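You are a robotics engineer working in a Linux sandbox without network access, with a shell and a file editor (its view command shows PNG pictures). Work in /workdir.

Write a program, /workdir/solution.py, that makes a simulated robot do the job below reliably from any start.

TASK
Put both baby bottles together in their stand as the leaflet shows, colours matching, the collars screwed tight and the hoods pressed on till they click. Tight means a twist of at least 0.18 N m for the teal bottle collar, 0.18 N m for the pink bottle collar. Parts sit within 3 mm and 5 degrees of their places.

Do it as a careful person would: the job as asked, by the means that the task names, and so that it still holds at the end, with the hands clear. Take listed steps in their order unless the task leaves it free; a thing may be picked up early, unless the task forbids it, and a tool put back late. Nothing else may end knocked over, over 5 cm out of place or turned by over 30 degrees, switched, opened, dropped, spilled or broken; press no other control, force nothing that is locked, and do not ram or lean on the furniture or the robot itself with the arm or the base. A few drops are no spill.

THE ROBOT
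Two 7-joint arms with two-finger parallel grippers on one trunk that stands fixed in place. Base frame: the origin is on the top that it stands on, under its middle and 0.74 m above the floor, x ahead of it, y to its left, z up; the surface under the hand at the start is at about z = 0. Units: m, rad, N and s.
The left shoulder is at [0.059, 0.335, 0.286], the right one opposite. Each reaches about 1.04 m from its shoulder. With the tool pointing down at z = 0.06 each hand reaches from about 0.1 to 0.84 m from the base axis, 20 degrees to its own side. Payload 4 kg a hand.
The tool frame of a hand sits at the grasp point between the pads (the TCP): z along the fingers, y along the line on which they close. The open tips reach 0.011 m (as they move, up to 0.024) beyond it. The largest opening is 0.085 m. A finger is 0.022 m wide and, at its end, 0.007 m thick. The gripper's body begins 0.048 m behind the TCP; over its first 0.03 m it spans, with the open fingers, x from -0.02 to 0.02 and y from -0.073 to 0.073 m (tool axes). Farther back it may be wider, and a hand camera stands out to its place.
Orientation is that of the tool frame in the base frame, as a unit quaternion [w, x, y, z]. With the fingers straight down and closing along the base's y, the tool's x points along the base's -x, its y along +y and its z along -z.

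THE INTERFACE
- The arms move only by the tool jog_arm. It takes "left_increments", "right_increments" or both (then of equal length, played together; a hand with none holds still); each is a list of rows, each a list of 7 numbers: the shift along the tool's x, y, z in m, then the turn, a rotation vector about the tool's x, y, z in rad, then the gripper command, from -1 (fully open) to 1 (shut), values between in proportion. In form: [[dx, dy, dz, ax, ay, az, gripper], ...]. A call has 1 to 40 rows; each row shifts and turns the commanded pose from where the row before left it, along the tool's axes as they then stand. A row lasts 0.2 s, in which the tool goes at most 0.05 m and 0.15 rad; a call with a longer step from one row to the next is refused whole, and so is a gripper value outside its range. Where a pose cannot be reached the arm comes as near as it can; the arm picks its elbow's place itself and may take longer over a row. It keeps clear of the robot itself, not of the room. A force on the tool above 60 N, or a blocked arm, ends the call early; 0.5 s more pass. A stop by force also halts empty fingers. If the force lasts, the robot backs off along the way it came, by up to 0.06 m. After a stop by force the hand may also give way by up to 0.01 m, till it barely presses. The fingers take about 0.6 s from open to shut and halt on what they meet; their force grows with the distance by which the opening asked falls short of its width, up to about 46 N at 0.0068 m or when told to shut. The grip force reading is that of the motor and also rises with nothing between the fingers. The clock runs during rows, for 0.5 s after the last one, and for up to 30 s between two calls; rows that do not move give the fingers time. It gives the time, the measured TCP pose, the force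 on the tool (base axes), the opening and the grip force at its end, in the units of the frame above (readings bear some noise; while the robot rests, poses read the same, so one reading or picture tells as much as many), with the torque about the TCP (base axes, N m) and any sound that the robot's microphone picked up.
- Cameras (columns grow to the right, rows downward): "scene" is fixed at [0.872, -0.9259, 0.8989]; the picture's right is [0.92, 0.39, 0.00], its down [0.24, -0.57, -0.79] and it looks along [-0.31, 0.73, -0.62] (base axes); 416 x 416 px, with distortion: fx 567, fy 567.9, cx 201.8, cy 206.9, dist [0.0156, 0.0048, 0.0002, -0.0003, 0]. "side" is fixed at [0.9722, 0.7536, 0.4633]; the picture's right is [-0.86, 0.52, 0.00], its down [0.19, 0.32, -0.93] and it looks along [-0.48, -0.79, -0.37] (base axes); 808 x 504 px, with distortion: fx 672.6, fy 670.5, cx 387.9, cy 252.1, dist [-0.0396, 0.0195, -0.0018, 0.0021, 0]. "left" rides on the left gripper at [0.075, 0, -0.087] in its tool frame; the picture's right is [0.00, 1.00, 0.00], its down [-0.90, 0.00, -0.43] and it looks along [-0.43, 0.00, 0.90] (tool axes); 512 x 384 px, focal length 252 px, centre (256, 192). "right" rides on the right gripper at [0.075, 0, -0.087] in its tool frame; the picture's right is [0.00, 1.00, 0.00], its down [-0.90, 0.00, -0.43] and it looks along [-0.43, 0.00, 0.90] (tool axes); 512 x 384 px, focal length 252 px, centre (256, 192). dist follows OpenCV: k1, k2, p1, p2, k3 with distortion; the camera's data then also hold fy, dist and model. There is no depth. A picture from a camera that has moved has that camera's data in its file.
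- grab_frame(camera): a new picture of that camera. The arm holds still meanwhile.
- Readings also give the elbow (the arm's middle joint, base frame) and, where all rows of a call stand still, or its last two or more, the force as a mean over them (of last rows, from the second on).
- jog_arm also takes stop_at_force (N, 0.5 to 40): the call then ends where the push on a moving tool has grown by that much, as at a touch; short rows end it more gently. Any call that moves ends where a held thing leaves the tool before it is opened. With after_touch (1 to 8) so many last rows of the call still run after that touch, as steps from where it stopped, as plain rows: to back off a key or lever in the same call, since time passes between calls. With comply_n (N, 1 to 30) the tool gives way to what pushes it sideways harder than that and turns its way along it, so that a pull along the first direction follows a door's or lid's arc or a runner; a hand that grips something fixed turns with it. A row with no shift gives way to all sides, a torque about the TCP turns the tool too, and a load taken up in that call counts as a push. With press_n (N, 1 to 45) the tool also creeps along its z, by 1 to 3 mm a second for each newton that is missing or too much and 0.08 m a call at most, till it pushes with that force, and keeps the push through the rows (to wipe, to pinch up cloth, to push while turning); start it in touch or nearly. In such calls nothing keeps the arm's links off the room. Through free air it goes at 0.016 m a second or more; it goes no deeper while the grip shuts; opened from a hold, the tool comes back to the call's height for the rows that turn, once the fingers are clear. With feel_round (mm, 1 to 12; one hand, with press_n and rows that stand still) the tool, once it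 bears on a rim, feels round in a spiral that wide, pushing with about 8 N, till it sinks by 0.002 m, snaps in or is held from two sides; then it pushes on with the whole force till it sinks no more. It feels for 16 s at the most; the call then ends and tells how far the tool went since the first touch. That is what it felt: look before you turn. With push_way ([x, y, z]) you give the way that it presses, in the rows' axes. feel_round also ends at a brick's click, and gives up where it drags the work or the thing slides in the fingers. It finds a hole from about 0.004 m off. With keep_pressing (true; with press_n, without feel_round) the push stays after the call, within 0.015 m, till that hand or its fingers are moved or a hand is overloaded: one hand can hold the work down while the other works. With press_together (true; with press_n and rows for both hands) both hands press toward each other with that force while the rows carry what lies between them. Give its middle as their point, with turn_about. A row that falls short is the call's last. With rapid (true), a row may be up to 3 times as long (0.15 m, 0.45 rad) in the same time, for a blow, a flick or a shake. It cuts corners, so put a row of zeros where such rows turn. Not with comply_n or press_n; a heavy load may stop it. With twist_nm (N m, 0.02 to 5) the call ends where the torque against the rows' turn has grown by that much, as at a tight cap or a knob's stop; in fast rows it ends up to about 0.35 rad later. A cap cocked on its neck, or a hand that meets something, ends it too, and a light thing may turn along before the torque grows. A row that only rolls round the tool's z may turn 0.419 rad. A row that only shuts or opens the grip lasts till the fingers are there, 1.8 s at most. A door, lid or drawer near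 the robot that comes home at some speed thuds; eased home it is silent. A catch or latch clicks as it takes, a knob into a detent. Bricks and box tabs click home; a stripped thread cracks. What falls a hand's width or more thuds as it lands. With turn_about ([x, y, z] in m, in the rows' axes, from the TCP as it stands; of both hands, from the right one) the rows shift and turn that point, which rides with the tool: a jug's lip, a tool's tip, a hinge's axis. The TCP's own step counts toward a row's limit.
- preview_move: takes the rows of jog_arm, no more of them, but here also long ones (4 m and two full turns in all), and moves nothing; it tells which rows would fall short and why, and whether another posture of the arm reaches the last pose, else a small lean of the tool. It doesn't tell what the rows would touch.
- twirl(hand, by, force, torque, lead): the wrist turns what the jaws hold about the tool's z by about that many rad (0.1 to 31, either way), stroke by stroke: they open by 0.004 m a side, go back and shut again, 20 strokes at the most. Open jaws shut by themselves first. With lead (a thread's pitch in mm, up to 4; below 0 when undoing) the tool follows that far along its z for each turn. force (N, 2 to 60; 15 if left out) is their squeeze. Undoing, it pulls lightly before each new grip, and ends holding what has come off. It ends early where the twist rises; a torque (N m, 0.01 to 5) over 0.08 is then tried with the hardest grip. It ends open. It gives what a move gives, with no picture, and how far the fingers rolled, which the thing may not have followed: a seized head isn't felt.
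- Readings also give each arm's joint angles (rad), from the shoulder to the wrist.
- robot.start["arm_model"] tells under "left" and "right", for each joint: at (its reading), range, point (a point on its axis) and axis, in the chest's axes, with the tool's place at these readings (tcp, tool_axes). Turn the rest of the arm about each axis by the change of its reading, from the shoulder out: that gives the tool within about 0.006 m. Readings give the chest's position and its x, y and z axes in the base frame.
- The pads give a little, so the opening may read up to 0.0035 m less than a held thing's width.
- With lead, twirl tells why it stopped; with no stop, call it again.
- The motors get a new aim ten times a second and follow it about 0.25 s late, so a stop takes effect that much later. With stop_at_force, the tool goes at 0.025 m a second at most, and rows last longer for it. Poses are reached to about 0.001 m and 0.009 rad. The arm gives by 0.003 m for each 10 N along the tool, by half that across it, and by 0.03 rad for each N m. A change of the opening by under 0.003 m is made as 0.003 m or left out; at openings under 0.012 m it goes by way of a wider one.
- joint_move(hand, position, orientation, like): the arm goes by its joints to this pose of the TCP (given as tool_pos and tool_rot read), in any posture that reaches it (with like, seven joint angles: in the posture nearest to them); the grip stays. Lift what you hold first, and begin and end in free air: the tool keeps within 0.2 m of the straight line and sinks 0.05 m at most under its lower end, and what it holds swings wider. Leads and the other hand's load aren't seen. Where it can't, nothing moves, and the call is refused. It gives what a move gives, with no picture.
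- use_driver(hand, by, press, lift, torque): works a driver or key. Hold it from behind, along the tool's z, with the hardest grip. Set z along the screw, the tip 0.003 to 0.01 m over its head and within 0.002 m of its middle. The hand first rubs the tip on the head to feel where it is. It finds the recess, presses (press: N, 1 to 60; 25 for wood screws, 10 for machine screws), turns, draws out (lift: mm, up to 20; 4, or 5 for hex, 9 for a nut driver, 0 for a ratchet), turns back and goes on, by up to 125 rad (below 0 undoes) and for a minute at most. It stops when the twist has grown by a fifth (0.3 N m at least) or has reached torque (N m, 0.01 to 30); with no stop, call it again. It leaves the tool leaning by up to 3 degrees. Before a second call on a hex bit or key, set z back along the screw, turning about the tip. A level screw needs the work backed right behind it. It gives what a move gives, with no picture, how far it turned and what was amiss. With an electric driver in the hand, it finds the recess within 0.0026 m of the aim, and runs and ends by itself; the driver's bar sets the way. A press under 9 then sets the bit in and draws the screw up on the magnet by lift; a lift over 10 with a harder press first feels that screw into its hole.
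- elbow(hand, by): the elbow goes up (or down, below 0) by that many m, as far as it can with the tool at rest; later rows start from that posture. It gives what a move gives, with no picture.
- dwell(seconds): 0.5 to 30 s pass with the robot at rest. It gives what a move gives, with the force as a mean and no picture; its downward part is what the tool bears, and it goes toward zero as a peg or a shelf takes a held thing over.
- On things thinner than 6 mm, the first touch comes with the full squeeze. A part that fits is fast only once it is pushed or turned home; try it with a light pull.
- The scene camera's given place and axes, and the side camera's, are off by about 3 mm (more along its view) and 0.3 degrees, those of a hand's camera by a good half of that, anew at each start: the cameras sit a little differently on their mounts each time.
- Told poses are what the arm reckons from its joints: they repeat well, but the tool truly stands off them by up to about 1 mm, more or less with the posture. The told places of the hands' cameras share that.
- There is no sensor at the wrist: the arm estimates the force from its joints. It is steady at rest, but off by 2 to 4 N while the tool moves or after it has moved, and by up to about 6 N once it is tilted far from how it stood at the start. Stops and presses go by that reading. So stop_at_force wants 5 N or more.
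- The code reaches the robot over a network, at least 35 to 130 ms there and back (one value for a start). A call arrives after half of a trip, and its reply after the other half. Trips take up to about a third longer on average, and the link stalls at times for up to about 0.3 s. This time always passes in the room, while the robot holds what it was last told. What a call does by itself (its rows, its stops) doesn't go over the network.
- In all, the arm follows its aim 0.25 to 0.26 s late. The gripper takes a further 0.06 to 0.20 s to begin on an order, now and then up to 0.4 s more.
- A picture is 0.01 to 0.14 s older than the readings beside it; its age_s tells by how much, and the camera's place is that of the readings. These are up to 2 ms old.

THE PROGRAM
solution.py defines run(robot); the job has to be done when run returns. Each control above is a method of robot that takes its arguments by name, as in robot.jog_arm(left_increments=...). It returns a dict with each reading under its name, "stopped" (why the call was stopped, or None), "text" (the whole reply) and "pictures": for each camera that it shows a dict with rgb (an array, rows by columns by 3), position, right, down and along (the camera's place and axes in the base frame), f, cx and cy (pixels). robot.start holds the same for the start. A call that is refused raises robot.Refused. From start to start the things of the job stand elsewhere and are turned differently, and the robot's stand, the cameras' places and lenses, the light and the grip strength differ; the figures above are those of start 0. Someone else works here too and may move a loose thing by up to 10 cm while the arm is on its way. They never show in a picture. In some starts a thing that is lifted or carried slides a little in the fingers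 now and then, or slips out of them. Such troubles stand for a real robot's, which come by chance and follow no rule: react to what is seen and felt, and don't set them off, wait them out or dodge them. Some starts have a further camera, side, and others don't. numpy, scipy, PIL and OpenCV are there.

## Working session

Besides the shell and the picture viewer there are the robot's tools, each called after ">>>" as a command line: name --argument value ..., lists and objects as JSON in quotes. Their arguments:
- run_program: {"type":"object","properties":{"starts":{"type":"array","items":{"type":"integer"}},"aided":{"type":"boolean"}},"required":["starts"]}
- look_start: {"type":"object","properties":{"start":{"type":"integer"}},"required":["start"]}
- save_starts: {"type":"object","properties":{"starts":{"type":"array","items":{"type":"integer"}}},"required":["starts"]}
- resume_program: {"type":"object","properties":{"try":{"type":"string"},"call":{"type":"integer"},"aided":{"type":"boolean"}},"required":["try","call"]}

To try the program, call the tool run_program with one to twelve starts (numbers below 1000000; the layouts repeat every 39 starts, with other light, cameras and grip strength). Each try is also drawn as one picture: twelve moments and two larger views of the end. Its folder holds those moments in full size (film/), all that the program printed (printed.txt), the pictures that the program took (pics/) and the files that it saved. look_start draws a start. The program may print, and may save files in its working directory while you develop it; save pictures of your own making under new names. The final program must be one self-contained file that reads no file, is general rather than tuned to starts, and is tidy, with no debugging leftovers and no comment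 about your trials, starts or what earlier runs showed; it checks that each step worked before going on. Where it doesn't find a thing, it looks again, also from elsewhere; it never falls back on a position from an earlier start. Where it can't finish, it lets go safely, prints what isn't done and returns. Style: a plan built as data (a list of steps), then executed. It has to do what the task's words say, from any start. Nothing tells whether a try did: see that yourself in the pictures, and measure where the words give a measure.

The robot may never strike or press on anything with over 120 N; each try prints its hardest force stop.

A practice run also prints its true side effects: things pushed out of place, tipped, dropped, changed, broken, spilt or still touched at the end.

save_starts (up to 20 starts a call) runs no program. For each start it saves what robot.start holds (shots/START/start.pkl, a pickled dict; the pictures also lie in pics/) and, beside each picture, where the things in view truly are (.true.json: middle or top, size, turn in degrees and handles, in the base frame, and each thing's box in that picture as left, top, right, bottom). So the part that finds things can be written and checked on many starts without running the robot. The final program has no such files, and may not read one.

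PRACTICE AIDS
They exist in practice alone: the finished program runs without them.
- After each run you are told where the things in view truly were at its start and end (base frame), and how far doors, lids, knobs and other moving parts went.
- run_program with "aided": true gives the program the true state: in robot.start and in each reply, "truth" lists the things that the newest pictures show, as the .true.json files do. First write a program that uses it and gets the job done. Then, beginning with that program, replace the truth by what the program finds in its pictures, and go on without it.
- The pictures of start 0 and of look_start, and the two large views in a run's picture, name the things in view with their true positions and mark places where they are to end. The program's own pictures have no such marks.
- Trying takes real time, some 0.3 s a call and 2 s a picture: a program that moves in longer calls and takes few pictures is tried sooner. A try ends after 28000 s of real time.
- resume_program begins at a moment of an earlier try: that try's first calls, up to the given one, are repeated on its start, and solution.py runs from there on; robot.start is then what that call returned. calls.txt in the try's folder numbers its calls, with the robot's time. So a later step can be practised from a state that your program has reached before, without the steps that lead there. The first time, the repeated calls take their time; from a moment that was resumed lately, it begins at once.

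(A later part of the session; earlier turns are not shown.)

```bash
cd /workdir && cat src/i_eyes.py src/g_scene.py
```

```text
# ---------------------------------------------------------------- looking

# Stations of the survey: how far ahead, how far to the arm's own side, and the tool's yaw.
SURVEYS = (
    ((0.42, 0.24, 0.0), (0.60, 0.24, 0.0), (0.55, 0.24, 1.6), (0.54, 0.24, 3.1), (0.36, 0.24, 3.1)),
    ((0.30, 0.36, 3.1), (0.45, 0.42, 4.2), (0.62, 0.36, 3.1), (0.62, 0.18, 1.6), (0.36, 0.18, 1.6)),
)
SURVEY_HEIGHT = 0.33
CLOSE = 0.2
SEARCH_ORDER = ("collar", "hood", "bottle", "vent", "nipple")
HELD_FAST = (0.0005, 0.0005, 0.0005, 0.005, 0.005, 0.005)
HELD_LOOSELY = (0.005, 0.0006, 0.006, 0.03, 0.2, 0.03)
# Ways in which a held part may have moved: down its axis, across the pads, and turned.
SLIDES = list(product((0, 0.008, 0.016, 0.026, 0.038), (0, 0.007, -0.007), (0, 0.3, -0.3)))
IN_PLACE = (0.003, 0.003, 0.001, 0.01, 0.01, 0.01)
IN_STAND = (0.002, 0.002, 0.0005, 0.02, 0.02, 0.02)


class Eyes:
    """The hand cameras, and what they tell about the scene."""

    def __init__(self, rig, scene, planner):
        self.rig, self.scene, self.planner = rig, scene, planner
        self.mounts, self.balances = {arm.side: np.zeros(6) for arm in rig.arms}, {}

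    def photograph(self, arm):
        picture = self.rig.robot.grab_frame(camera=arm.side)["pictures"][arm.side]
        view = View(picture, arm.side, arm.pose, arm.width).remount(self.mounts[arm.side])
        return view.develop(self.balances[arm.side]) if self.balances else view

    def look(self, arm):
        """A new view of the table, with any part in the fingers masked out."""
        view = self.photograph(arm)
        if arm.load:
            view.hide(arm.load.solids, arm.load.pose)
        return view

    def inspect_load(self, arm, point):
        """Measure a held part with both cameras; returns their views of what is round a point."""
        part, watcher = arm.load, self.rig.other(arm)
        hand = finger_slabs(arm.width) + wrist_slabs()
        path, sidelong = self.planner.vantage(watcher, (part.middle + point) / 2), []
        if path:
            watcher.move(path)
            sidelong.append(self.photograph(watcher))
        for view in sidelong:
            side = carry(inverse(arm.pose), view.camera[:3, 3])[1]
            view.hide([slab for slab in hand if slab[:, 1].mean() * side > -1e-6], arm.pose)
        views = sidelong + [self.photograph(arm)]
        if part.kind != "nipple":  # too faint to measure here, and it centres itself on the vent
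            self.measure_load(arm, views)
        for view in sidelong:
            view.hide(hand, arm.pose)
        for view in views:
            view.hide(part.solids, part.pose)
        return views

    @staticmethod
    def measure_load(arm, views):
        """Notice whether a held part gives to the pads, and whether it has slid between them."""
        part, tool, axes = arm.load, arm.pose, arm.pose[:3, :3]

        def as_held(factor):
            part.squash(factor)
            return fit(part, part.pose, views, HELD_FAST, spans=(4, 3, 3), axes=axes).support

        narrowest = min(arm.width / arm.girth, 1.0) if part.kind in SOFT_KINDS else 1.0
        unmoved = as_held(max((1.0, narrowest), key=as_held))
        best = Fit(part.pose, 0, 0)
        for down, across, angle in SLIDES:
            if best.support < 0.75 and down < 0.6 * part.height:
                start = frame((across, 0, 0), turn((0, angle, 0))) @ arm.seat @ frame(-UP * down)
                found = fit(part, tool @ start, views, HELD_LOOSELY, axes=axes)
                best = max(best, found, key=lambda found: found.support)
        ends = np.array([UP * 0.0, UP * part.height])
        moved = np.linalg.norm(carry(best.pose, ends) - carry(part.pose, ends), axis=1).max()
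        if moved > 0.003 and best.support > max(unmoved + 0.15, 0.35):
            part.pose, arm.seat = best.pose, inverse(tool) @ best.pose

    def circle(self, point, distance=CLOSE):
        """Views of a point from four sides."""
        arm = self.planner.engage(self.rig.arms_for(point)[0])
        return [view for yaw in easy_yaw(arm, point) + np.array([-0.8, 0.8])
                for view in self.look_round(arm, point, yaw, distance)]

    def look_round(self, arm, point, yaw, distance=CLOSE):
        """Views of a point from both sides, the nearer side first."""
        across = tool_pose(point, yaw)[:3, 1] @ (point - arm.pose[:3, 3])
        views = []
        for side in (1, -1) if across > 0 else (-1, 1):
            arm.move(self.planner.viewpoint(arm, point, yaw, side, distance))
            views.append(self.look(arm))
        return views

    def sweep(self, stations):
        """Views of the whole table, taken with both arms."""
        views = []
        for ahead, aside, yaw in stations:
            paths = {}
            for arm in self.rig.arms:
                goals = [tool_pose((ahead, aside * arm.outward, SURVEY_HEIGHT + rise),
                                   (yaw + turned) * arm.outward)
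                         for turned, rise in product((0, 0.5, -0.5, 1.5, -1.5), (0, 0.08))]
                paths[arm] = self.planner.reach_any(arm, goals, "survey the table")
            self.rig.move(paths)
            views += [self.look(arm) for arm in self.rig.arms]
        return views

    def survey(self):
        """Find everything, and settle the cameras' colours and mounts on the way."""
        scene, views = self.scene, []
        things = [scene.leaflet, scene.stand] + [scene.parts[kind, hue]
                                                 for kind in SEARCH_ORDER for hue in HUES]
        for stations in SURVEYS:
            views += self.sweep(stations)
            for side in self.mounts:
                own = [view for view in views if view.side == side]
                self.balances[side] = Balance(own)
                for view in own:
                    view.develop(self.balances[side])
            volume = Volume(views)
            for thing in things:
                if thing.pose is None:
                    self.search(thing, volume)
            if all(thing.pose is not None for thing in things):
                break
        if scene.leaflet.pose is None or scene.stand.pose is None:
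            raise Setback("the leaflet or the stand is nowhere to be seen")
        scene.holders.clear()
        scene.sort_twins()
        self.calibrate(views, [thing for thing in things if thing.pose is not None])
        scene.map_clutter(views)

    def calibrate(self, views, things):
        marks = [thing for thing in things if thing is not self.scene.leaflet]
        for _ in range(2):
            for side in self.mounts:
                own = [view for view in views if view.side == side]
                spreads = [grounded(thing, thing.pose)[1] for thing in marks]
                self.mounts[side] = mount_error(own, marks, spreads)
                for view in own:
                    view.remount(self.mounts[side])
            for thing in things:
                self.scene.put(thing, rest(thing, thing.pose, views, self.scene.located()).pose)

    def search(self, thing, volume, fallen=False):
        """Look for a thing on the table; a fallen one may also have landed on something."""
        scene = self.scene
        if scene.leaflet.pose is not None and not volume.forgetful:
            volume.forget(scene.leaflet.gap(volume.cells) < 0.008)
        perches = np.ones_like(volume.seen[:1], bool)
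        if fallen and thing.solids:
            perches = np.vstack([perches, np.abs(scene.gap(volume.cells[1:], thing)) < 0.02])
        found = search(thing, volume, scene.located() + scene.ghosts, perches)
        if found:
            scene.put(thing, found.pose)
        return bool(found)

    def find(self, thing, spot):
        """Look for a lost thing round the spot where it last was, then all over the table."""
        views = self.circle(spot * [1, 1, 0] + UP * 0.06, 0.27)
        if thing.solids and self.is_seated(thing, views):
            return
        nearby = Volume(views, spot[:2] - 0.22, spot[:2] + 0.22, 0.17)
        for gone in self.review(views):
            self.search(gone, nearby, fallen=True)
        self.scene.ghosts.clear()
        if self.track_down(thing, nearby):
            return
        for stations in SURVEYS:
            views = views + self.sweep(stations)
            if self.track_down(thing, Volume(views, top=0.17)):
                return
        raise Setback(f"the {thing.name} is nowhere to be seen")

    def track_down(self, thing, volume):
        """Take a close look at the likeliest places of a thing, till it is at one of them."""
        for _ in range(3):
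            if thing.state == "loose" or self.search(thing, volume, fallen=True):
                found = refit(thing, thing.pose, self.circle(thing.middle), self.scene.located())
                twin = any(thing.is_mistaken_for(part, found.pose) for part in self.scene.located())
                if found.support > 0.5 and not twin:
                    self.scene.put(thing, found.pose)
                    return True
                self.scene.ghosts.append(replace(thing))
                thing.state = "lost"
        return False

    def review(self, views):
        """Fit anew the loose parts that most of some views show; returns those that have gone."""
        gone = []
        for part in self.scene.located():
            if part.state == "loose" and sum(in_view(view, part, part.pose) for view in views) > 2:
                found = rest(part, part.pose, views, self.scene.located())
                if found.support < 0.3:
                    part.state = "lost"
                    gone.append(part)
                else:
                    self.scene.put(part, found.pose)
        return gone

    def confirm(self, thing, views):
        """Fit a loose thing anew; it counts as lost unless the newest view shows it there."""
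        others = self.scene.located()
        found = refit(thing, thing.pose, views, others)
        newest = fit(thing, found.pose, views[-1:], RESTING, others, spans=(3,))
        if min(found.support, newest.support) < 0.3:
            thing.state = "lost"
            raise Setback(f"the {thing.name} isn't where it was")
        self.scene.put(thing, found.pose)

    def sight_stack(self, hue, views):
        """Where the top of a stack, or its empty hole, is: as an offset from its due place."""
        scene = self.scene
        self.confirm(scene.stand, views)
        stack = scene.stack(hue)
        if not stack:
            return np.zeros(3)
        found = fit(stack[0], stack[0].pose, views, IN_STAND, scene.located(), riders=stack[1:])
        top = stack[-1].middle
        return (carry(found.pose @ inverse(stack[0].pose), top) - top) * [1, 1, 0]

    def is_seated(self, part, views):
        """Whether a part is seen to sit in its place; if not, it counts as loose or lost."""
        place, last = self.scene.place_of(part), part.pose
        part.pose, part.state = place, "seated"
        snug, free = (fit(part, place, views, spread, self.scene.located())
                      for spread in (IN_PLACE, FREE))
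        found = free if free.support > snug.support + 0.12 else snug
        x, y, z = part.middle_at(found.pose) - part.middle
        askew = np.hypot(x, y) > 0.007 or abs(z) > 0.0045 or found.pose[2, 2] < np.cos(0.17)
        if found.support < (0.6 if askew else 0.3) or found.points < 25:
            part.pose, part.state = last, "lost"
        elif askew:
            self.scene.put(part, found.pose)
        return part.state == "seated"
# ---------------------------------------------------------------- the scene

FAR = 0.05
CLUTTER_TOP = 0.1
ROBOT_POSTS = [(0.0, 0.0, 0.04, 0.3), (0.06, 0.33, 0.05, 0.25), (0.06, -0.33, 0.05, 0.25)]


class Scene:
    """Where everything on the table is believed to be."""

    def __init__(self):
        self.leaflet, self.stand = make_leaflet(), make_stand()
        self.parts = {(kind, hue): make_part(kind, hue) for kind in PROFILES for hue in HUES}
        self.holders, self.bumps, self.ghosts = {}, [], []
        self.clutter = None

    def located(self):
        """The parts that stand or lie at a known place."""
        return [part for part in self.parts.values() if part.state not in ("lost", "held")]

    def stack(self, hue):
        return [part for part in self.located() if part.hue == hue and part.has_reached("set")]

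    def place_of(self, part):
        """The pose that a part has when it sits in the stand."""
        tight = part.kind == "collar" and part.state == "fastened"
        height = TIGHT_COLLAR if tight else SEATS[part.kind].home
        return standing(carry(self.stand.pose, [HOLE_OFFSET[part.hue], 0, height]))

    def is_on_neck(self, part):
        """Whether this is a collar so nearly in place that lifting it might lift the bottle."""
        off = np.linalg.norm(part.middle - part.middle_at(self.place_of(part)))
        return part.kind == "collar" and off < 0.02 and part.pose[2, 2] > 0.85

    def free_place(self, part, near):
        """A place near a given pose where a part can stand; a vent only stands in a holder."""
        if part in self.holders:
            return standing((*self.holders[part][:2], VENT_IN_HOLDER))
        steps = np.vstack([np.zeros(3)] + [SPOKES[::3] * far for far in (0.02, 0.04, 0.07)])
        spots = part.middle_at(near) * [1, 1, 0] + UP * 0.02 + steps
        room = np.minimum(self.gap(spots), self.clutter_gap(spots))
        return standing(spots[np.minimum(room, part.radius + 0.015).argmax()] * [1, 1, 0])

    def put(self, thing, pose):
        """Take note of where a loose thing is, and of what goes with it."""
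        thing.pose, thing.state = pose, "loose"
        if thing is self.stand:
            for part in self.located():
                if part.has_reached("set"):
                    part.pose = self.place_of(part)
        elif thing.is_holstered(pose) and abs(pose[2, 3] - VENT_IN_HOLDER) < 0.005:
            self.holders[thing] = (*pose[:2, 3], 0.029, HOLDER_TOP)

    def sort_twins(self):
        """Vents and nipples are alike; each goes with the hue whose parts are nearer."""
        for kind in ("vent", "nipple"):
            twins = [self.parts[kind, hue] for hue in HUES]
            lean = [np.mean([np.linalg.norm(part.middle - twin.middle) * HOLE_OFFSET[part.hue]
                             for part in self.located() if part.kind not in ("vent", "nipple")])
                    if twin.pose is not None else 0 for twin in twins]
            if lean[0] > lean[1]:
                twins[0].pose, twins[1].pose = twins[1].pose, twins[0].pose
                twins[0].state, twins[1].state = twins[1].state, twins[0].state

    def map_clutter(self, views):
        """Take for clutter whatever isn't wood at a hand's height, and isn't a known thing."""
        for view, part in product(views, self.located()):
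            view.hide(part.solids, part.pose)
        for view in views:
            view.hide([LEAFLET_FACE], self.leaflet.pose)
        volume, level = Volume(views), round(0.066 / LAYER)
        filled = (volume.share("wood")[level] < 0.15) & (volume.seen[level] > 1.5)
        filled &= self.gap(volume.cells[level]) > 0.02
        filled = cv2.morphologyEx(np.uint8(filled), cv2.MORPH_OPEN, np.ones((3, 3), np.uint8))
        self.clutter = volume.low, CELL * cv2.distanceTransform(1 - filled, cv2.DIST_L2, 5)

    def clutter_gap(self, points):
        if self.clutter is None:
            return points[..., 2] - CLUTTER_TOP
        low, distances = self.clutter
        sideways = sample(distances, ((points[..., :2] - low) / CELL)[..., ::-1])
        return box_gap(sideways - CELL, points[..., 2] - CLUTTER_TOP)

    def hazard(self, point):
        """From 0 to 1, how near to the stand or the leaflet a part would fall from a point."""
        below = point * [1, 1, 0] + UP * 0.02
        return max(1 - min(self.stand.gap(below), self.leaflet.gap(below)) / 0.07, 0)

    def gap(self, points, without=None):
        """How far points are from all that is known to be on the table, up to FAR."""
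        gaps = np.where(points[..., 2] > 0.001, FAR, -FAR)
        for x, y, radius, top in ROBOT_POSTS + self.bumps + list(self.holders.values()):
            sideways = np.hypot(points[..., 0] - x, points[..., 1] - y) - radius
            gaps = np.minimum(gaps, np.maximum(sideways, points[..., 2] - top))
        for thing in [self.leaflet, self.stand] + self.located():
            if thing is not without and thing.pose is not None:
                extent = thing.height / 2 + thing.radius if thing.solids else 0.32
                near = np.square(points - thing.middle).sum(axis=-1) < (extent + FAR) ** 2
                gaps[near] = np.minimum(gaps[near], thing.gap(points[near]))
        return gaps
```

```bash
cd /workdir && cat src/c_things.py src/d_sight.py
```

```text
# ---------------------------------------------------------------- the things

@dataclass(frozen=True)
class Colour:
    """Ranges of tint (pink +, teal -, bare wood 0), of coolness and of brightness."""
    tint: tuple
    cool: tuple
    least_light: float
    leeway: tuple
    woodlike: bool = False


COLOURS = {
    "pink": Colour((0.115, 0.30), (0.01, 0.07), 0.3, (0.035, 0.06)),
    "teal": Colour((-0.50, -0.21), (-0.02, 0.05), 0.2, (0.07, 0.06)),
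    "pink trim": Colour((0.09, 0.30), (-0.04, 0.07), 0.4, (0.04, 0.06)),
    "teal trim": Colour((-0.50, -0.10), (-0.08, 0.04), 0.3, (0.05, 0.06)),
    "pale pink": Colour((0.055, 0.07), (0.02, 0.05), 0.7, (0.025, 0.05)),
    "pale teal": Colour((-0.12, -0.10), (0.0, 0.03), 0.7, (0.04, 0.05)),
    "blue": Colour((-0.25, -0.05), (0.18, 0.50), 0.2, (0.08, 0.09)),
    "honey": Colour((-0.05, -0.02), (-0.27, -0.06), 0.4, (0.009, 0.035), woodlike=True),
    "clear": Colour((-0.035, -0.015), (-0.01, 0.03), 0.7, (0.02, 0.035)),
    "paper": Colour((-0.025, -0.005), (-0.02, 0.03), 0.5, (0.02, 0.035)),
    "wood": Colour((-0.012, 0.06), (-0.30, -0.07), 0.3, (0.015, 0.025)),
}

SPOKES = np.array([(np.cos(a), np.sin(a), 0.0) for a in np.arange(36) * np.pi / 18])


def circle(radius, height):
    return (SPOKES * radius + UP * height) * MM


@dataclass
class Border:
    """A line on a thing's surface where a colour ends, or where a dark hollow begins."""
    points: np.ndarray
    outward: np.ndarray
    facing: np.ndarray
    colour: str
    hollow: bool = False


def band(radius, low, high, colour):
    return [Border(circle(radius, height), way * UP + 0 * SPOKES, SPOKES, colour)
            for height, way in ((low, -1), (high, 1))]


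def ring(offset, inner, outer, height, colour):
    return [Border(circle(radius, height) + [offset, 0, 0], way * SPOKES, UP + 0 * SPOKES, colour)
            for radius, way in ((inner, -1), (outer, 1))]


def mouth(radius, height, way, colour):
    return Border(circle(radius, height), -SPOKES, way * UP + 0 * SPOKES, colour, hollow=True)


def sheet(corners, colour):
    """The four borders of a flat sheet whose corners run anticlockwise."""
    facing = unit(np.cross(corners[1] - corners[0], corners[2] - corners[1]))
    ones = np.ones((24, 1))
    return [Border(np.linspace(a, b, 26)[1:-1], ones * unit(np.cross(b - a, facing)),
                   ones * facing, colour) for a, b in zip(corners, np.roll(corners, -1, 0))]


# Each part is a stack of convex solids, given by (radius, height) pairs in mm.
PROFILES = {
    "bottle": [[(22.5, 0), (26, 5), (26, 79), (21, 88)], [(21, 88), (21, 98)]],
    "vent": [[(4.3, 0), (4.3, 60)], [(13, 60), (17, 66.5)], [(20.5, 66), (20.5, 68)],
             [(8.3, 68), (8.3, 81)]],
    "nipple": [[(20.5, 0), (20.5, 3)], [(15.5, 3), (15.5, 12), (14, 18.5), (10.5, 23.5), (6, 27)],
               [(5, 27), (6.2, 37), (5.3, 40), (3.7, 42)]],
    "collar": [[(26.2, 0), (27.3, 3), (27.3, 15)], [(23.5, 15), (23.5, 21)]],
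    "hood": [[(27.5, 0), (26.3, 34), (24.5, 41), (20.5, 46.5), (12, 49.5), (3, 50)]],
}
BULK_HEIGHTS = {"bottle": 0.046, "vent": 0.065, "nipple": 0.013, "collar": 0.01, "hood": 0.024}
HUES = ("pink", "teal")
SOFT_KINDS = ("vent", "nipple", "hood")
HOLE_OFFSET = {"pink": 0.055, "teal": -0.055}
STAND_SIZE, STAND_CORNER = np.array([0.2, 0.088, 0.03]), 0.015
BOARD_TOP, HOLDER_TOP, VENT_IN_HOLDER = 0.009, 0.082, 0.022
LEAFLET_FACE = np.array([(0.0965, -0.21, 0.005), (0.0965, 0.21, 0.005),
                         (-0.0535, 0.21, 0.265), (-0.0535, -0.21, 0.265)])


STATES = ("lost", "loose", "held", "set", "seated", "fastened")


@dataclass(eq=False)
class Thing:
    """Something that is looked for; a part's pose has its origin at the foot, z up its axis.

    Its state is one of STATES; a part that is set has yet to be seen to be seated.
    """
    kind: str
    hue: str = ""
    colour: str = ""
    borders: list = field(default_factory=list)
    pose: np.ndarray = None
    state: str = "lost"

    def __post_init__(self):
        self.name = f"{self.hue} {self.kind}".strip()
        self.profile = [np.array(solid) * MM for solid in PROFILES.get(self.kind, [])]
        self.height = max((solid[-1, 1] for solid in self.profile), default=0.0)
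        self.radius = max((solid[:, 0].max() for solid in self.profile), default=0.0)
        self.squash(1.0)

    def squash(self, factor):
        """Narrow it along its own y, as the pads do to a soft part."""
        self.solids = [np.vstack([circle(r, z) for r, z in solid]) * [1, factor, 1]
                       for solid in PROFILES.get(self.kind, [])]

    def middle_at(self, pose):
        return carry(pose, UP * self.height / 2)

    def bulk_at(self, pose):
        return carry(pose, UP * BULK_HEIGHTS.get(self.kind, 0.0))

    def is_mistaken_for(self, other, pose):
        """Whether a pose puts it just where another thing of its kind is known to be."""
        apart = np.linalg.norm(self.bulk_at(pose) - other.bulk_at(other.pose))
        return other is not self and other.kind == self.kind and apart < max(self.radius, 0.02)

    @property
    def middle(self):
        return self.middle_at(self.pose)

    def has_reached(self, state):
        return STATES.index(self.state) >= STATES.index(state)

    def lowest_at(self, pose):
        return carry(pose, np.vstack(self.solids))[:, 2].min()

    def is_holstered(self, pose):
        """Whether this is a vent that stands, which it only does with its tube in something."""
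        return self.kind == "vent" and self.state != "held" and pose[2, 2] > 0.9

    def shown(self, pose, points):
        """Which of its points aren't sunk in a holder, a bottle or the stand."""
        if self.is_holstered(pose):
            return (points - pose[:3, 3]) @ pose[:3, 2] > 0.0655
        return points[:, 2] > (STAND_SIZE[2] if self.has_reached("set") else -1)

    def gap(self, points):
        """Roughly how far points are from it; below zero inside."""
        x, y, z = np.moveaxis(carry(inverse(self.pose), points), -1, 0)
        if self.kind == "stand":
            length, width, _ = STAND_SIZE / 2 - STAND_CORNER
            sideways = box_gap(np.abs(x) - length, np.abs(y) - width) - STAND_CORNER
            return box_gap(sideways, z - STAND_SIZE[2])
        if self.kind == "leaflet":
            (front, side, low), (back, _, top) = LEAFLET_FACE[1:3]
            normal = unit([top - low, front - back])
            face = (x - front) * normal[0] + (z - low) * normal[1]
            return box_gap(np.maximum.reduce([face, z - top, -front - x]), np.abs(y) - side)
        radius = np.hypot(x, y)
        return np.min([box_gap(radius - np.interp(z, solid[:, 1], solid[:, 0]),
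                               np.maximum(solid[0, 1] - z, z - solid[-1, 1]))
                       for solid in self.profile], axis=0)


def box_gap(*excesses):
    outside = np.sqrt(sum(np.maximum(excess, 0) ** 2 for excess in excesses))
    return outside + np.minimum(np.maximum.reduce(excesses), 0)


def make_stand():
    rings = [ring(HOLE_OFFSET[hue], 27.5, 33, 30, f"{hue} trim") for hue in HUES]
    return Thing("stand", borders=rings[0] + rings[1])


def make_leaflet():
    return Thing("leaflet", borders=sheet(LEAFLET_FACE, "paper"))


def make_part(kind, hue):
    colour = {"bottle": "clear", "vent": "blue", "nipple": "honey", "collar": hue,
              "hood": f"pale {hue}"}[kind]
    borders = {"bottle": band(26, 64.5, 76.5, f"{hue} trim"),
               "collar": [mouth(15.4, 21, 1, colour), mouth(21.4, 0, -1, colour)],
               "hood": [mouth(24, 0, -1, colour)]}.get(kind, [])
    return Thing(kind, hue, colour, borders)


@dataclass(frozen=True)
class Grip:
    """How a part is held from above: its width there, and heights for the fingertips.

    Squeezes are tried in turn till it is held. Waists are (height, width) pairs where it
    can be taken from any side, to be handed over.
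    """
    width: float
    tips: tuple
    squeezes: tuple
    waists: tuple


@dataclass(frozen=True)
class Seat:
    """Heights of a part's foot: in place, clear over its stack, and highest to let it go."""
    home: float
    clear: float
    release: float


GRIPS = {
    "bottle": Grip(0.052, (0.052, 0.062, 0.040), (0.02,),
                   ((0.028, 0.052), (0.012, 0.052), (0.045, 0.052), (0.065, 0.052))),
    "vent": Grip(0.018, (0.070,), (0.0055, 0.009), ((0.061, 0.041), (0.04, 0.0086))),
    "nipple": Grip(0.032, (0.005,), (0.0065, 0.011, 0.015), ((0.002, 0.041),)),
    "collar": Grip(0.055, (0.004, 0.007), (0.02,), ((0.007, 0.055),)),
    "hood": Grip(0.054, (0.017, 0.010), (0.008, 0.014), ((0.012, 0.054), (0.026, 0.053))),
}
SEATS = {
    "bottle": Seat(0.007, 0.045, 0.012),
    "vent": Seat(0.039, 0.120, 0.047),
    "nipple": Seat(0.107, 0.135, 0.119),
    "collar": Seat(0.100, 0.162, 0.1065),
    "hood": Seat(0.109, 0.162, 0.117),
}
TIGHT_COLLAR = 0.094
# ---------------------------------------------------------------- pictures

def pinhole(local, focal, centre):
    return centre + focal * local[..., :2] / np.maximum(local[..., 2:], 1e-3)


class View:
    """One picture of a hand camera, with the tool's pose and the fingers masked out."""

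    def __init__(self, picture, side, tool, width):
        self.side, self.rgb = side, picture["rgb"]
        axes = np.column_stack([picture[name] for name in ("right", "down", "along")])
        self.told = frame(picture["position"], Rotation.from_matrix(axes).as_matrix())
        self.remount(np.zeros(6))
        self.focal = picture["f"]
        self.centre = np.array([picture["cx"], picture["cy"]]) - 0.5
        self.open, self.maps = np.ones(self.rgb.shape[:2], np.float32), {}
        self.hide(finger_slabs(width), tool)

    def hide(self, solids, pose):
        covered = np.zeros(self.open.shape, np.uint8)
        for corners in solids:
            fill_hull(covered, self.project(carry(pose, corners)))
        self.open *= 1 - cv2.dilate(covered, np.ones((7, 7), np.uint8))

    def remount(self, mount):
        self.mount, self.camera = mount, self.told @ frame(mount[:3], turn(mount[3:]))
        return self

    def project(self, points):
        return pinhole(carry(inverse(self.camera), points), self.focal, self.centre)

    def develop(self, balance):
        """Split the picture into tint, coolness and brightness."""
        smooth = cv2.GaussianBlur(np.float32(self.rgb), (0, 0), 0.8)
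        self.maps = dict(zip(("tint", "cool", "light"), balance.split(smooth)))
        self.maps["gloom"] = -5 * np.minimum(self.maps["light"], 1.0)
        return self

    def tint_against_wood(self):
        """The tint, less that of the wood round about when it is lit alike."""
        tint, cool, light = (self.maps[name] for name in ("tint", "cool", "light"))
        wood = (self.open > 0) & (cool < -0.045) & (np.abs(tint) < 0.06) & (light > 0.25)
        light = np.clip(light, 0.3, 2)
        terms = np.stack([np.ones_like(light), light, 1 / light, cool], axis=-1)
        rows, values, factors = terms[wood][::7], tint[wood][::7], np.zeros(4)
        for _ in range(4):
            weighted = rows.T / (1 + ((values - rows @ factors) / 0.008) ** 2) ** 2
            factors = np.linalg.solve(weighted @ rows + 1e-3 * np.eye(4), weighted @ values)
        excess = np.float32(tint - terms @ factors)
        plain = np.float32(wood & (np.abs(excess) < 0.012))
        return excess - cv2.blur(excess * plain, (61, 61)) / (cv2.blur(plain, (61, 61)) + 0.05)

    def remoteness(self, name):
        """How far each pixel is from a colour; about 1 where it stops passing for it."""
        if name not in self.maps:
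            colour, maps = COLOURS[name], self.maps
            tint = self.tint_against_wood() if colour.woodlike else maps["tint"]
            gaps = [(tint - np.clip(tint, *colour.tint)) / colour.leeway[0],
                    (maps["cool"] - np.clip(maps["cool"], *colour.cool)) / colour.leeway[1],
                    np.maximum(1 - maps["light"] / colour.least_light, 0) / 0.25]
            self.maps[name] = np.minimum(np.sqrt(sum(gap ** 2 for gap in gaps)), 5)
        return self.maps[name]


def likeness(remoteness):
    return 1 / (1 + remoteness ** 4)


def fill_hull(image, pixels):
    cv2.fillConvexPoly(image, cv2.convexHull(np.int32(np.clip(pixels, -4e3, 4e3).round())), 1)


def sample(image, pixels):
    flat = np.float32(pixels).reshape(-1, 2)
    grid = np.resize(flat, (len(flat) // 1024 + 1, 1024, 2))
    values = cv2.remap(image, grid, None, cv2.INTER_LINEAR)
    return values.ravel()[:len(flat)].reshape(pixels.shape[:-1])


class Balance:
    """One camera's white balance: paper is to be grey, and the table to have no tint."""

    def __init__(self, views):
        table = np.mgrid[0.35:0.64:0.005, -0.35:0.35:0.005, 0:1].reshape(3, -1).T
        seen = []
        for view in views:
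            pixels = view.project(table)
            columns, rows = pixels[sample(view.open, pixels) > 0.99].astype(int).T
            seen.append(np.log(view.rgb[rows, columns] + 1.0))
        seen = np.vstack(seen)
        level = seen.mean(axis=1, keepdims=True)
        self.wood = np.exp(np.median(seen - level, axis=0) + np.median(level))
        self.gains = np.array([1.39, 1.11, 0.7]) / self.wood
        colours = np.vstack([cv2.blur(view.rgb, (5, 5))[view.open > 0][::7] for view in views])
        tint, cool, light = self.split(colours)
        pale = (np.abs(tint + 0.025) < 0.02) & (np.abs(cool - 0.01) < 0.1) & (light > 0.6)
        if pale.sum() > 200:
            pale &= cool > np.percentile(cool[pale], 85) - 0.04
            self.gains = 1 / np.median(colours[pale], axis=0)

    def split(self, colours):
        def hue(values):
            red, green, blue = np.moveaxis(np.float32(values * self.gains), -1, 0)
            total = red + green + blue + 0.01
            return (red - green + 0.465 * (blue - green)) / total, (blue - green) / total, total

        (tint, cool, total), (wood_tint, _, wood_total) = hue(colours), hue(self.wood)
        return tint - np.float32(wood_tint), cool, total / np.float32(wood_total)


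# ---------------------------------------------------------------- fitting outlines

@dataclass
class Trace:
    """Points of a thing that should lie on an edge in one picture."""
    points: np.ndarray
    pixels: np.ndarray
    normals: np.ndarray
    colour: str
    hollow: bool = False

    def only(self, keep):
        return Trace(self.points[keep], self.pixels[keep], self.normals[keep],
                     self.colour, self.hollow)


def quarter_turned(tangents):
    return tangents[:, ::-1] * [1, -1] / (np.linalg.norm(tangents, axis=1)[:, None] + 1e-9)


def within(hull, pixels):
    normals = quarter_turned(np.roll(hull, -1, axis=0) - hull)
    return (pixels @ normals.T - (hull * normals).sum(axis=1)).max(axis=1) < 0.5


def silhouette(thing, pose, view):
    """The rim of each solid as a camera sees it, less what the other solids cover."""
    hulls, rims = [], []
    for solid in thing.solids:
        points = carry(pose, solid)
        pixels = view.project(points)
        order = cv2.convexHull(np.float32(pixels), returnPoints=False).ravel()
        hulls.append(pixels[order])
        loop = np.r_[order, order[0]]
        sides = np.diff(pixels[loop], axis=0)
        run = np.r_[0, np.cumsum(np.linalg.norm(sides, axis=1))]
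        stops = np.arange(0, run[-1], max(3.0, run[-1] / 80))
        side = np.searchsorted(run, stops, "right") - 1
        part = ((stops - run[side]) / (run[side + 1] - run[side]))[:, None]
        rims.append(Trace(points[loop[side]] * (1 - part) + points[loop[side + 1]] * part,
                          pixels[loop[side]] + sides[side] * part,
                          quarter_turned(sides[side]), thing.colour))
    for rim, own in zip(rims, hulls):
        covered = [within(hull, rim.pixels + rim.normals) for hull in hulls if hull is not own]
        yield rim.only(~np.any(covered, axis=0)) if covered else rim


def traces(thing, pose, view):
    yield from silhouette(thing, pose, view)
    for border in thing.borders:
        points, facing = carry(pose, border.points), border.facing @ pose[:3, :3].T
        rays = view.camera[:3, 3] - points
        pixels = view.project(points)
        along = np.cross(border.outward @ pose[:3, :3].T, facing)
        normals = quarter_turned(view.project(points + along * MM) - pixels)
        faces = (rays * facing).sum(axis=1) > 0.2 * np.linalg.norm(rays, axis=1)
        yield Trace(points, pixels, normals, border.colour, border.hollow).only(faces)


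def find_edges(trace, view, span):
    """How far along its normal each point's edge lies, in pixels, and how clear it is."""
    steps = np.arange(-span - 2, span + 3)
    pixels = trace.pixels[:, None] + trace.normals[:, None] * steps[:, None]
    remote = sample(view.remoteness(trace.colour), pixels)
    signal = sample(view.maps["gloom"], pixels) if trace.hollow else remote
    rise = signal[:, 3:-1] - signal[:, 1:-3] + 0.5 * (signal[:, 4:] - signal[:, :-4])
    clarity = np.tanh(np.maximum(rise, 0) / 1.5) * sample(view.open, pixels)[:, 2:-2]
    clarity *= likeness(np.minimum(remote[:, :-4], remote[:, 1:-3]))
    peaks = (rise[:, 1:-1] >= rise[:, :-2]) & (rise[:, 1:-1] > rise[:, 2:])
    merit = clarity[:, 1:-1] * peaks * np.exp(-0.5 * (steps[3:-3] / span) ** 2)
    rows, best = np.arange(len(merit)), merit.argmax(axis=1) + 1
    before, at, after = (rise[rows, best + shift] for shift in (-1, 0, 1))
    fraction = np.clip(0.5 * (after - before) / np.maximum(2 * at - before - after, 1e-6), -1, 1)
    return best - span + fraction, clarity[rows, best] * peaks[rows, best - 1]


def cover_of(view, others, thing, pose):
    """The pixels where something else stands in front of a thing."""
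    cover = np.zeros(view.open.shape, np.uint8)
    eye = view.camera[:3, 3]
    distance = np.linalg.norm(thing.middle_at(pose) - eye)
    for other in others:
        if other is not thing and np.linalg.norm(other.middle - eye) < distance:
            for solid in other.solids:
                fill_hull(cover, view.project(carry(other.pose, solid)))
    return view.open * (1 - cv2.dilate(cover, np.ones((5, 5), np.uint8)))


def measure(thing, pose, view, visible, span):
    """The visible points of a thing, their normals, and the offset and clarity of their edges."""
    found = [(np.empty((0, 3)), np.empty((0, 2)), np.empty(0), np.empty(0))]
    for trace in traces(thing, pose, view):
        seen = sample(visible, trace.pixels) > 0.99
        trace = trace.only(seen & thing.shown(pose, trace.points))
        if len(trace.points):
            found.append((trace.points, trace.normals, *find_edges(trace, view, span)))
    return [np.concatenate(column) for column in zip(*found)]


def slopes(view, points, normals, pivot):
    """Pixels along each normal for a shift of the points, and for a turn about the pivot."""
    local = carry(inverse(view.camera), points)
    depth = np.maximum(local[:, 2:], 1e-3)
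    pull = np.c_[normals, -(normals * local[:, :2]).sum(axis=1) / depth[:, 0]]
    pull = (view.focal * pull / depth) @ view.camera[:3, :3].T
    return np.c_[pull, np.cross(points - pivot, pull)]


def evidence(thing, pose, view, visible, span, pivot):
    """The normal equations of one view for a thing's motion, and how many points met an edge.

    The view itself may be a little out of place, and may show edges a little swollen.
    """
    points, normals, offsets, clarity = measure(thing, pose, view, visible, span)
    rows = slopes(view, points, normals, pivot)
    rows = np.c_[rows, rows[:, :3] * 0.6 * MM, np.full(len(rows), 0.6)]
    weights = clarity / (1 + (3 * offsets / span) ** 2)
    full, pull = rows.T @ (rows * weights[:, None]), rows.T @ (weights * offsets)
    excuse = full[:6, 6:] @ np.linalg.inv(full[6:, 6:] + np.eye(4))
    return (full[:6, :6] - excuse @ full[6:, :6], pull[:6] - excuse @ pull[6:],
            np.array([clarity @ (np.abs(offsets) < 2), len(offsets)]))


def in_view(view, thing, pose):
    points = np.vstack(thing.solids + [border.points for border in thing.borders])[::5]
    return sample(view.open, view.project(carry(pose, points))).mean() > 0.15


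@dataclass
class Fit:
    """A pose, the share of the outline that met an edge, and how many points that was."""
    pose: np.ndarray
    support: float
    points: float


def fit(thing, start, views, spread, others=(), spans=(10, 8, 6, 4, 3, 3), axes=np.eye(3),
        riders=()):
    """Draw a thing's outline onto the edges, within a spread along and about the given axes.

    Riders are parts that sit on it; they move along, and their outlines count too.
    """
    members = [(thing, start)] + [(rider, rider.pose) for rider in riders]
    sightings = [(member, pose, view, cover_of(view, others, member, pose))
                 for member, pose in members for view in views if in_view(view, member, pose)]
    basis = np.kron(np.eye(2), axes)
    stiffness = basis @ np.diag(1 / np.square(spread)) @ basis.T
    centre, motion, met, count = thing.middle_at(start), np.eye(4), 0, 0
    for span in spans if sightings else ():
        pivot = carry(motion, centre)
        terms = [evidence(member, motion @ pose, view, visible, span, pivot)
                 for member, pose, view, visible in sightings]
        matrix, vector, (met, count) = (sum(column) for column in zip(*terms))
        moved = np.r_[pivot - centre, turn_vector(motion[:3, :3])]
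        step = np.linalg.solve(matrix + stiffness, vector - stiffness @ moved)
        motion = frame(pivot + step[:3], turn(step[3:])) @ frame(-pivot) @ motion
    return Fit(motion @ start, met / max(count, 1), met)


def mount_error(views, things, spreads):
    """How one camera sits off its told place, from things seen with the hand turned about."""
    matrix = np.diag(1 / np.square([0.001, 0.001, 0.002, 0.002, 0.002, 0.003]))
    vector = -matrix @ views[0].mount
    for thing, spread in zip(things, spreads):
        joint, pull = np.diag(np.r_[1 / np.square(spread), np.zeros(6)]), np.zeros(12)
        for view in views:
            if in_view(view, thing, thing.pose):
                visible = cover_of(view, things, thing, thing.pose)
                block, push, _ = evidence(thing, thing.pose, view, visible, 4, thing.middle)
                axes = view.camera[:3, :3]
                lever = np.cross(axes.T, thing.middle - view.camera[:3, 3]).T
                link = np.c_[np.eye(6), -np.block([[axes, lever], [0 * axes, axes]])]
                joint, pull = joint + link.T @ block @ link, pull + link.T @ push
        excuse = joint[6:, :6] @ np.linalg.inv(joint[:6, :6])
        matrix = matrix + joint[6:, 6:] - excuse @ joint[:6, 6:]
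        vector = vector + pull[6:] - excuse @ pull[:6]
    return views[0].mount + np.linalg.solve(matrix, vector)
```

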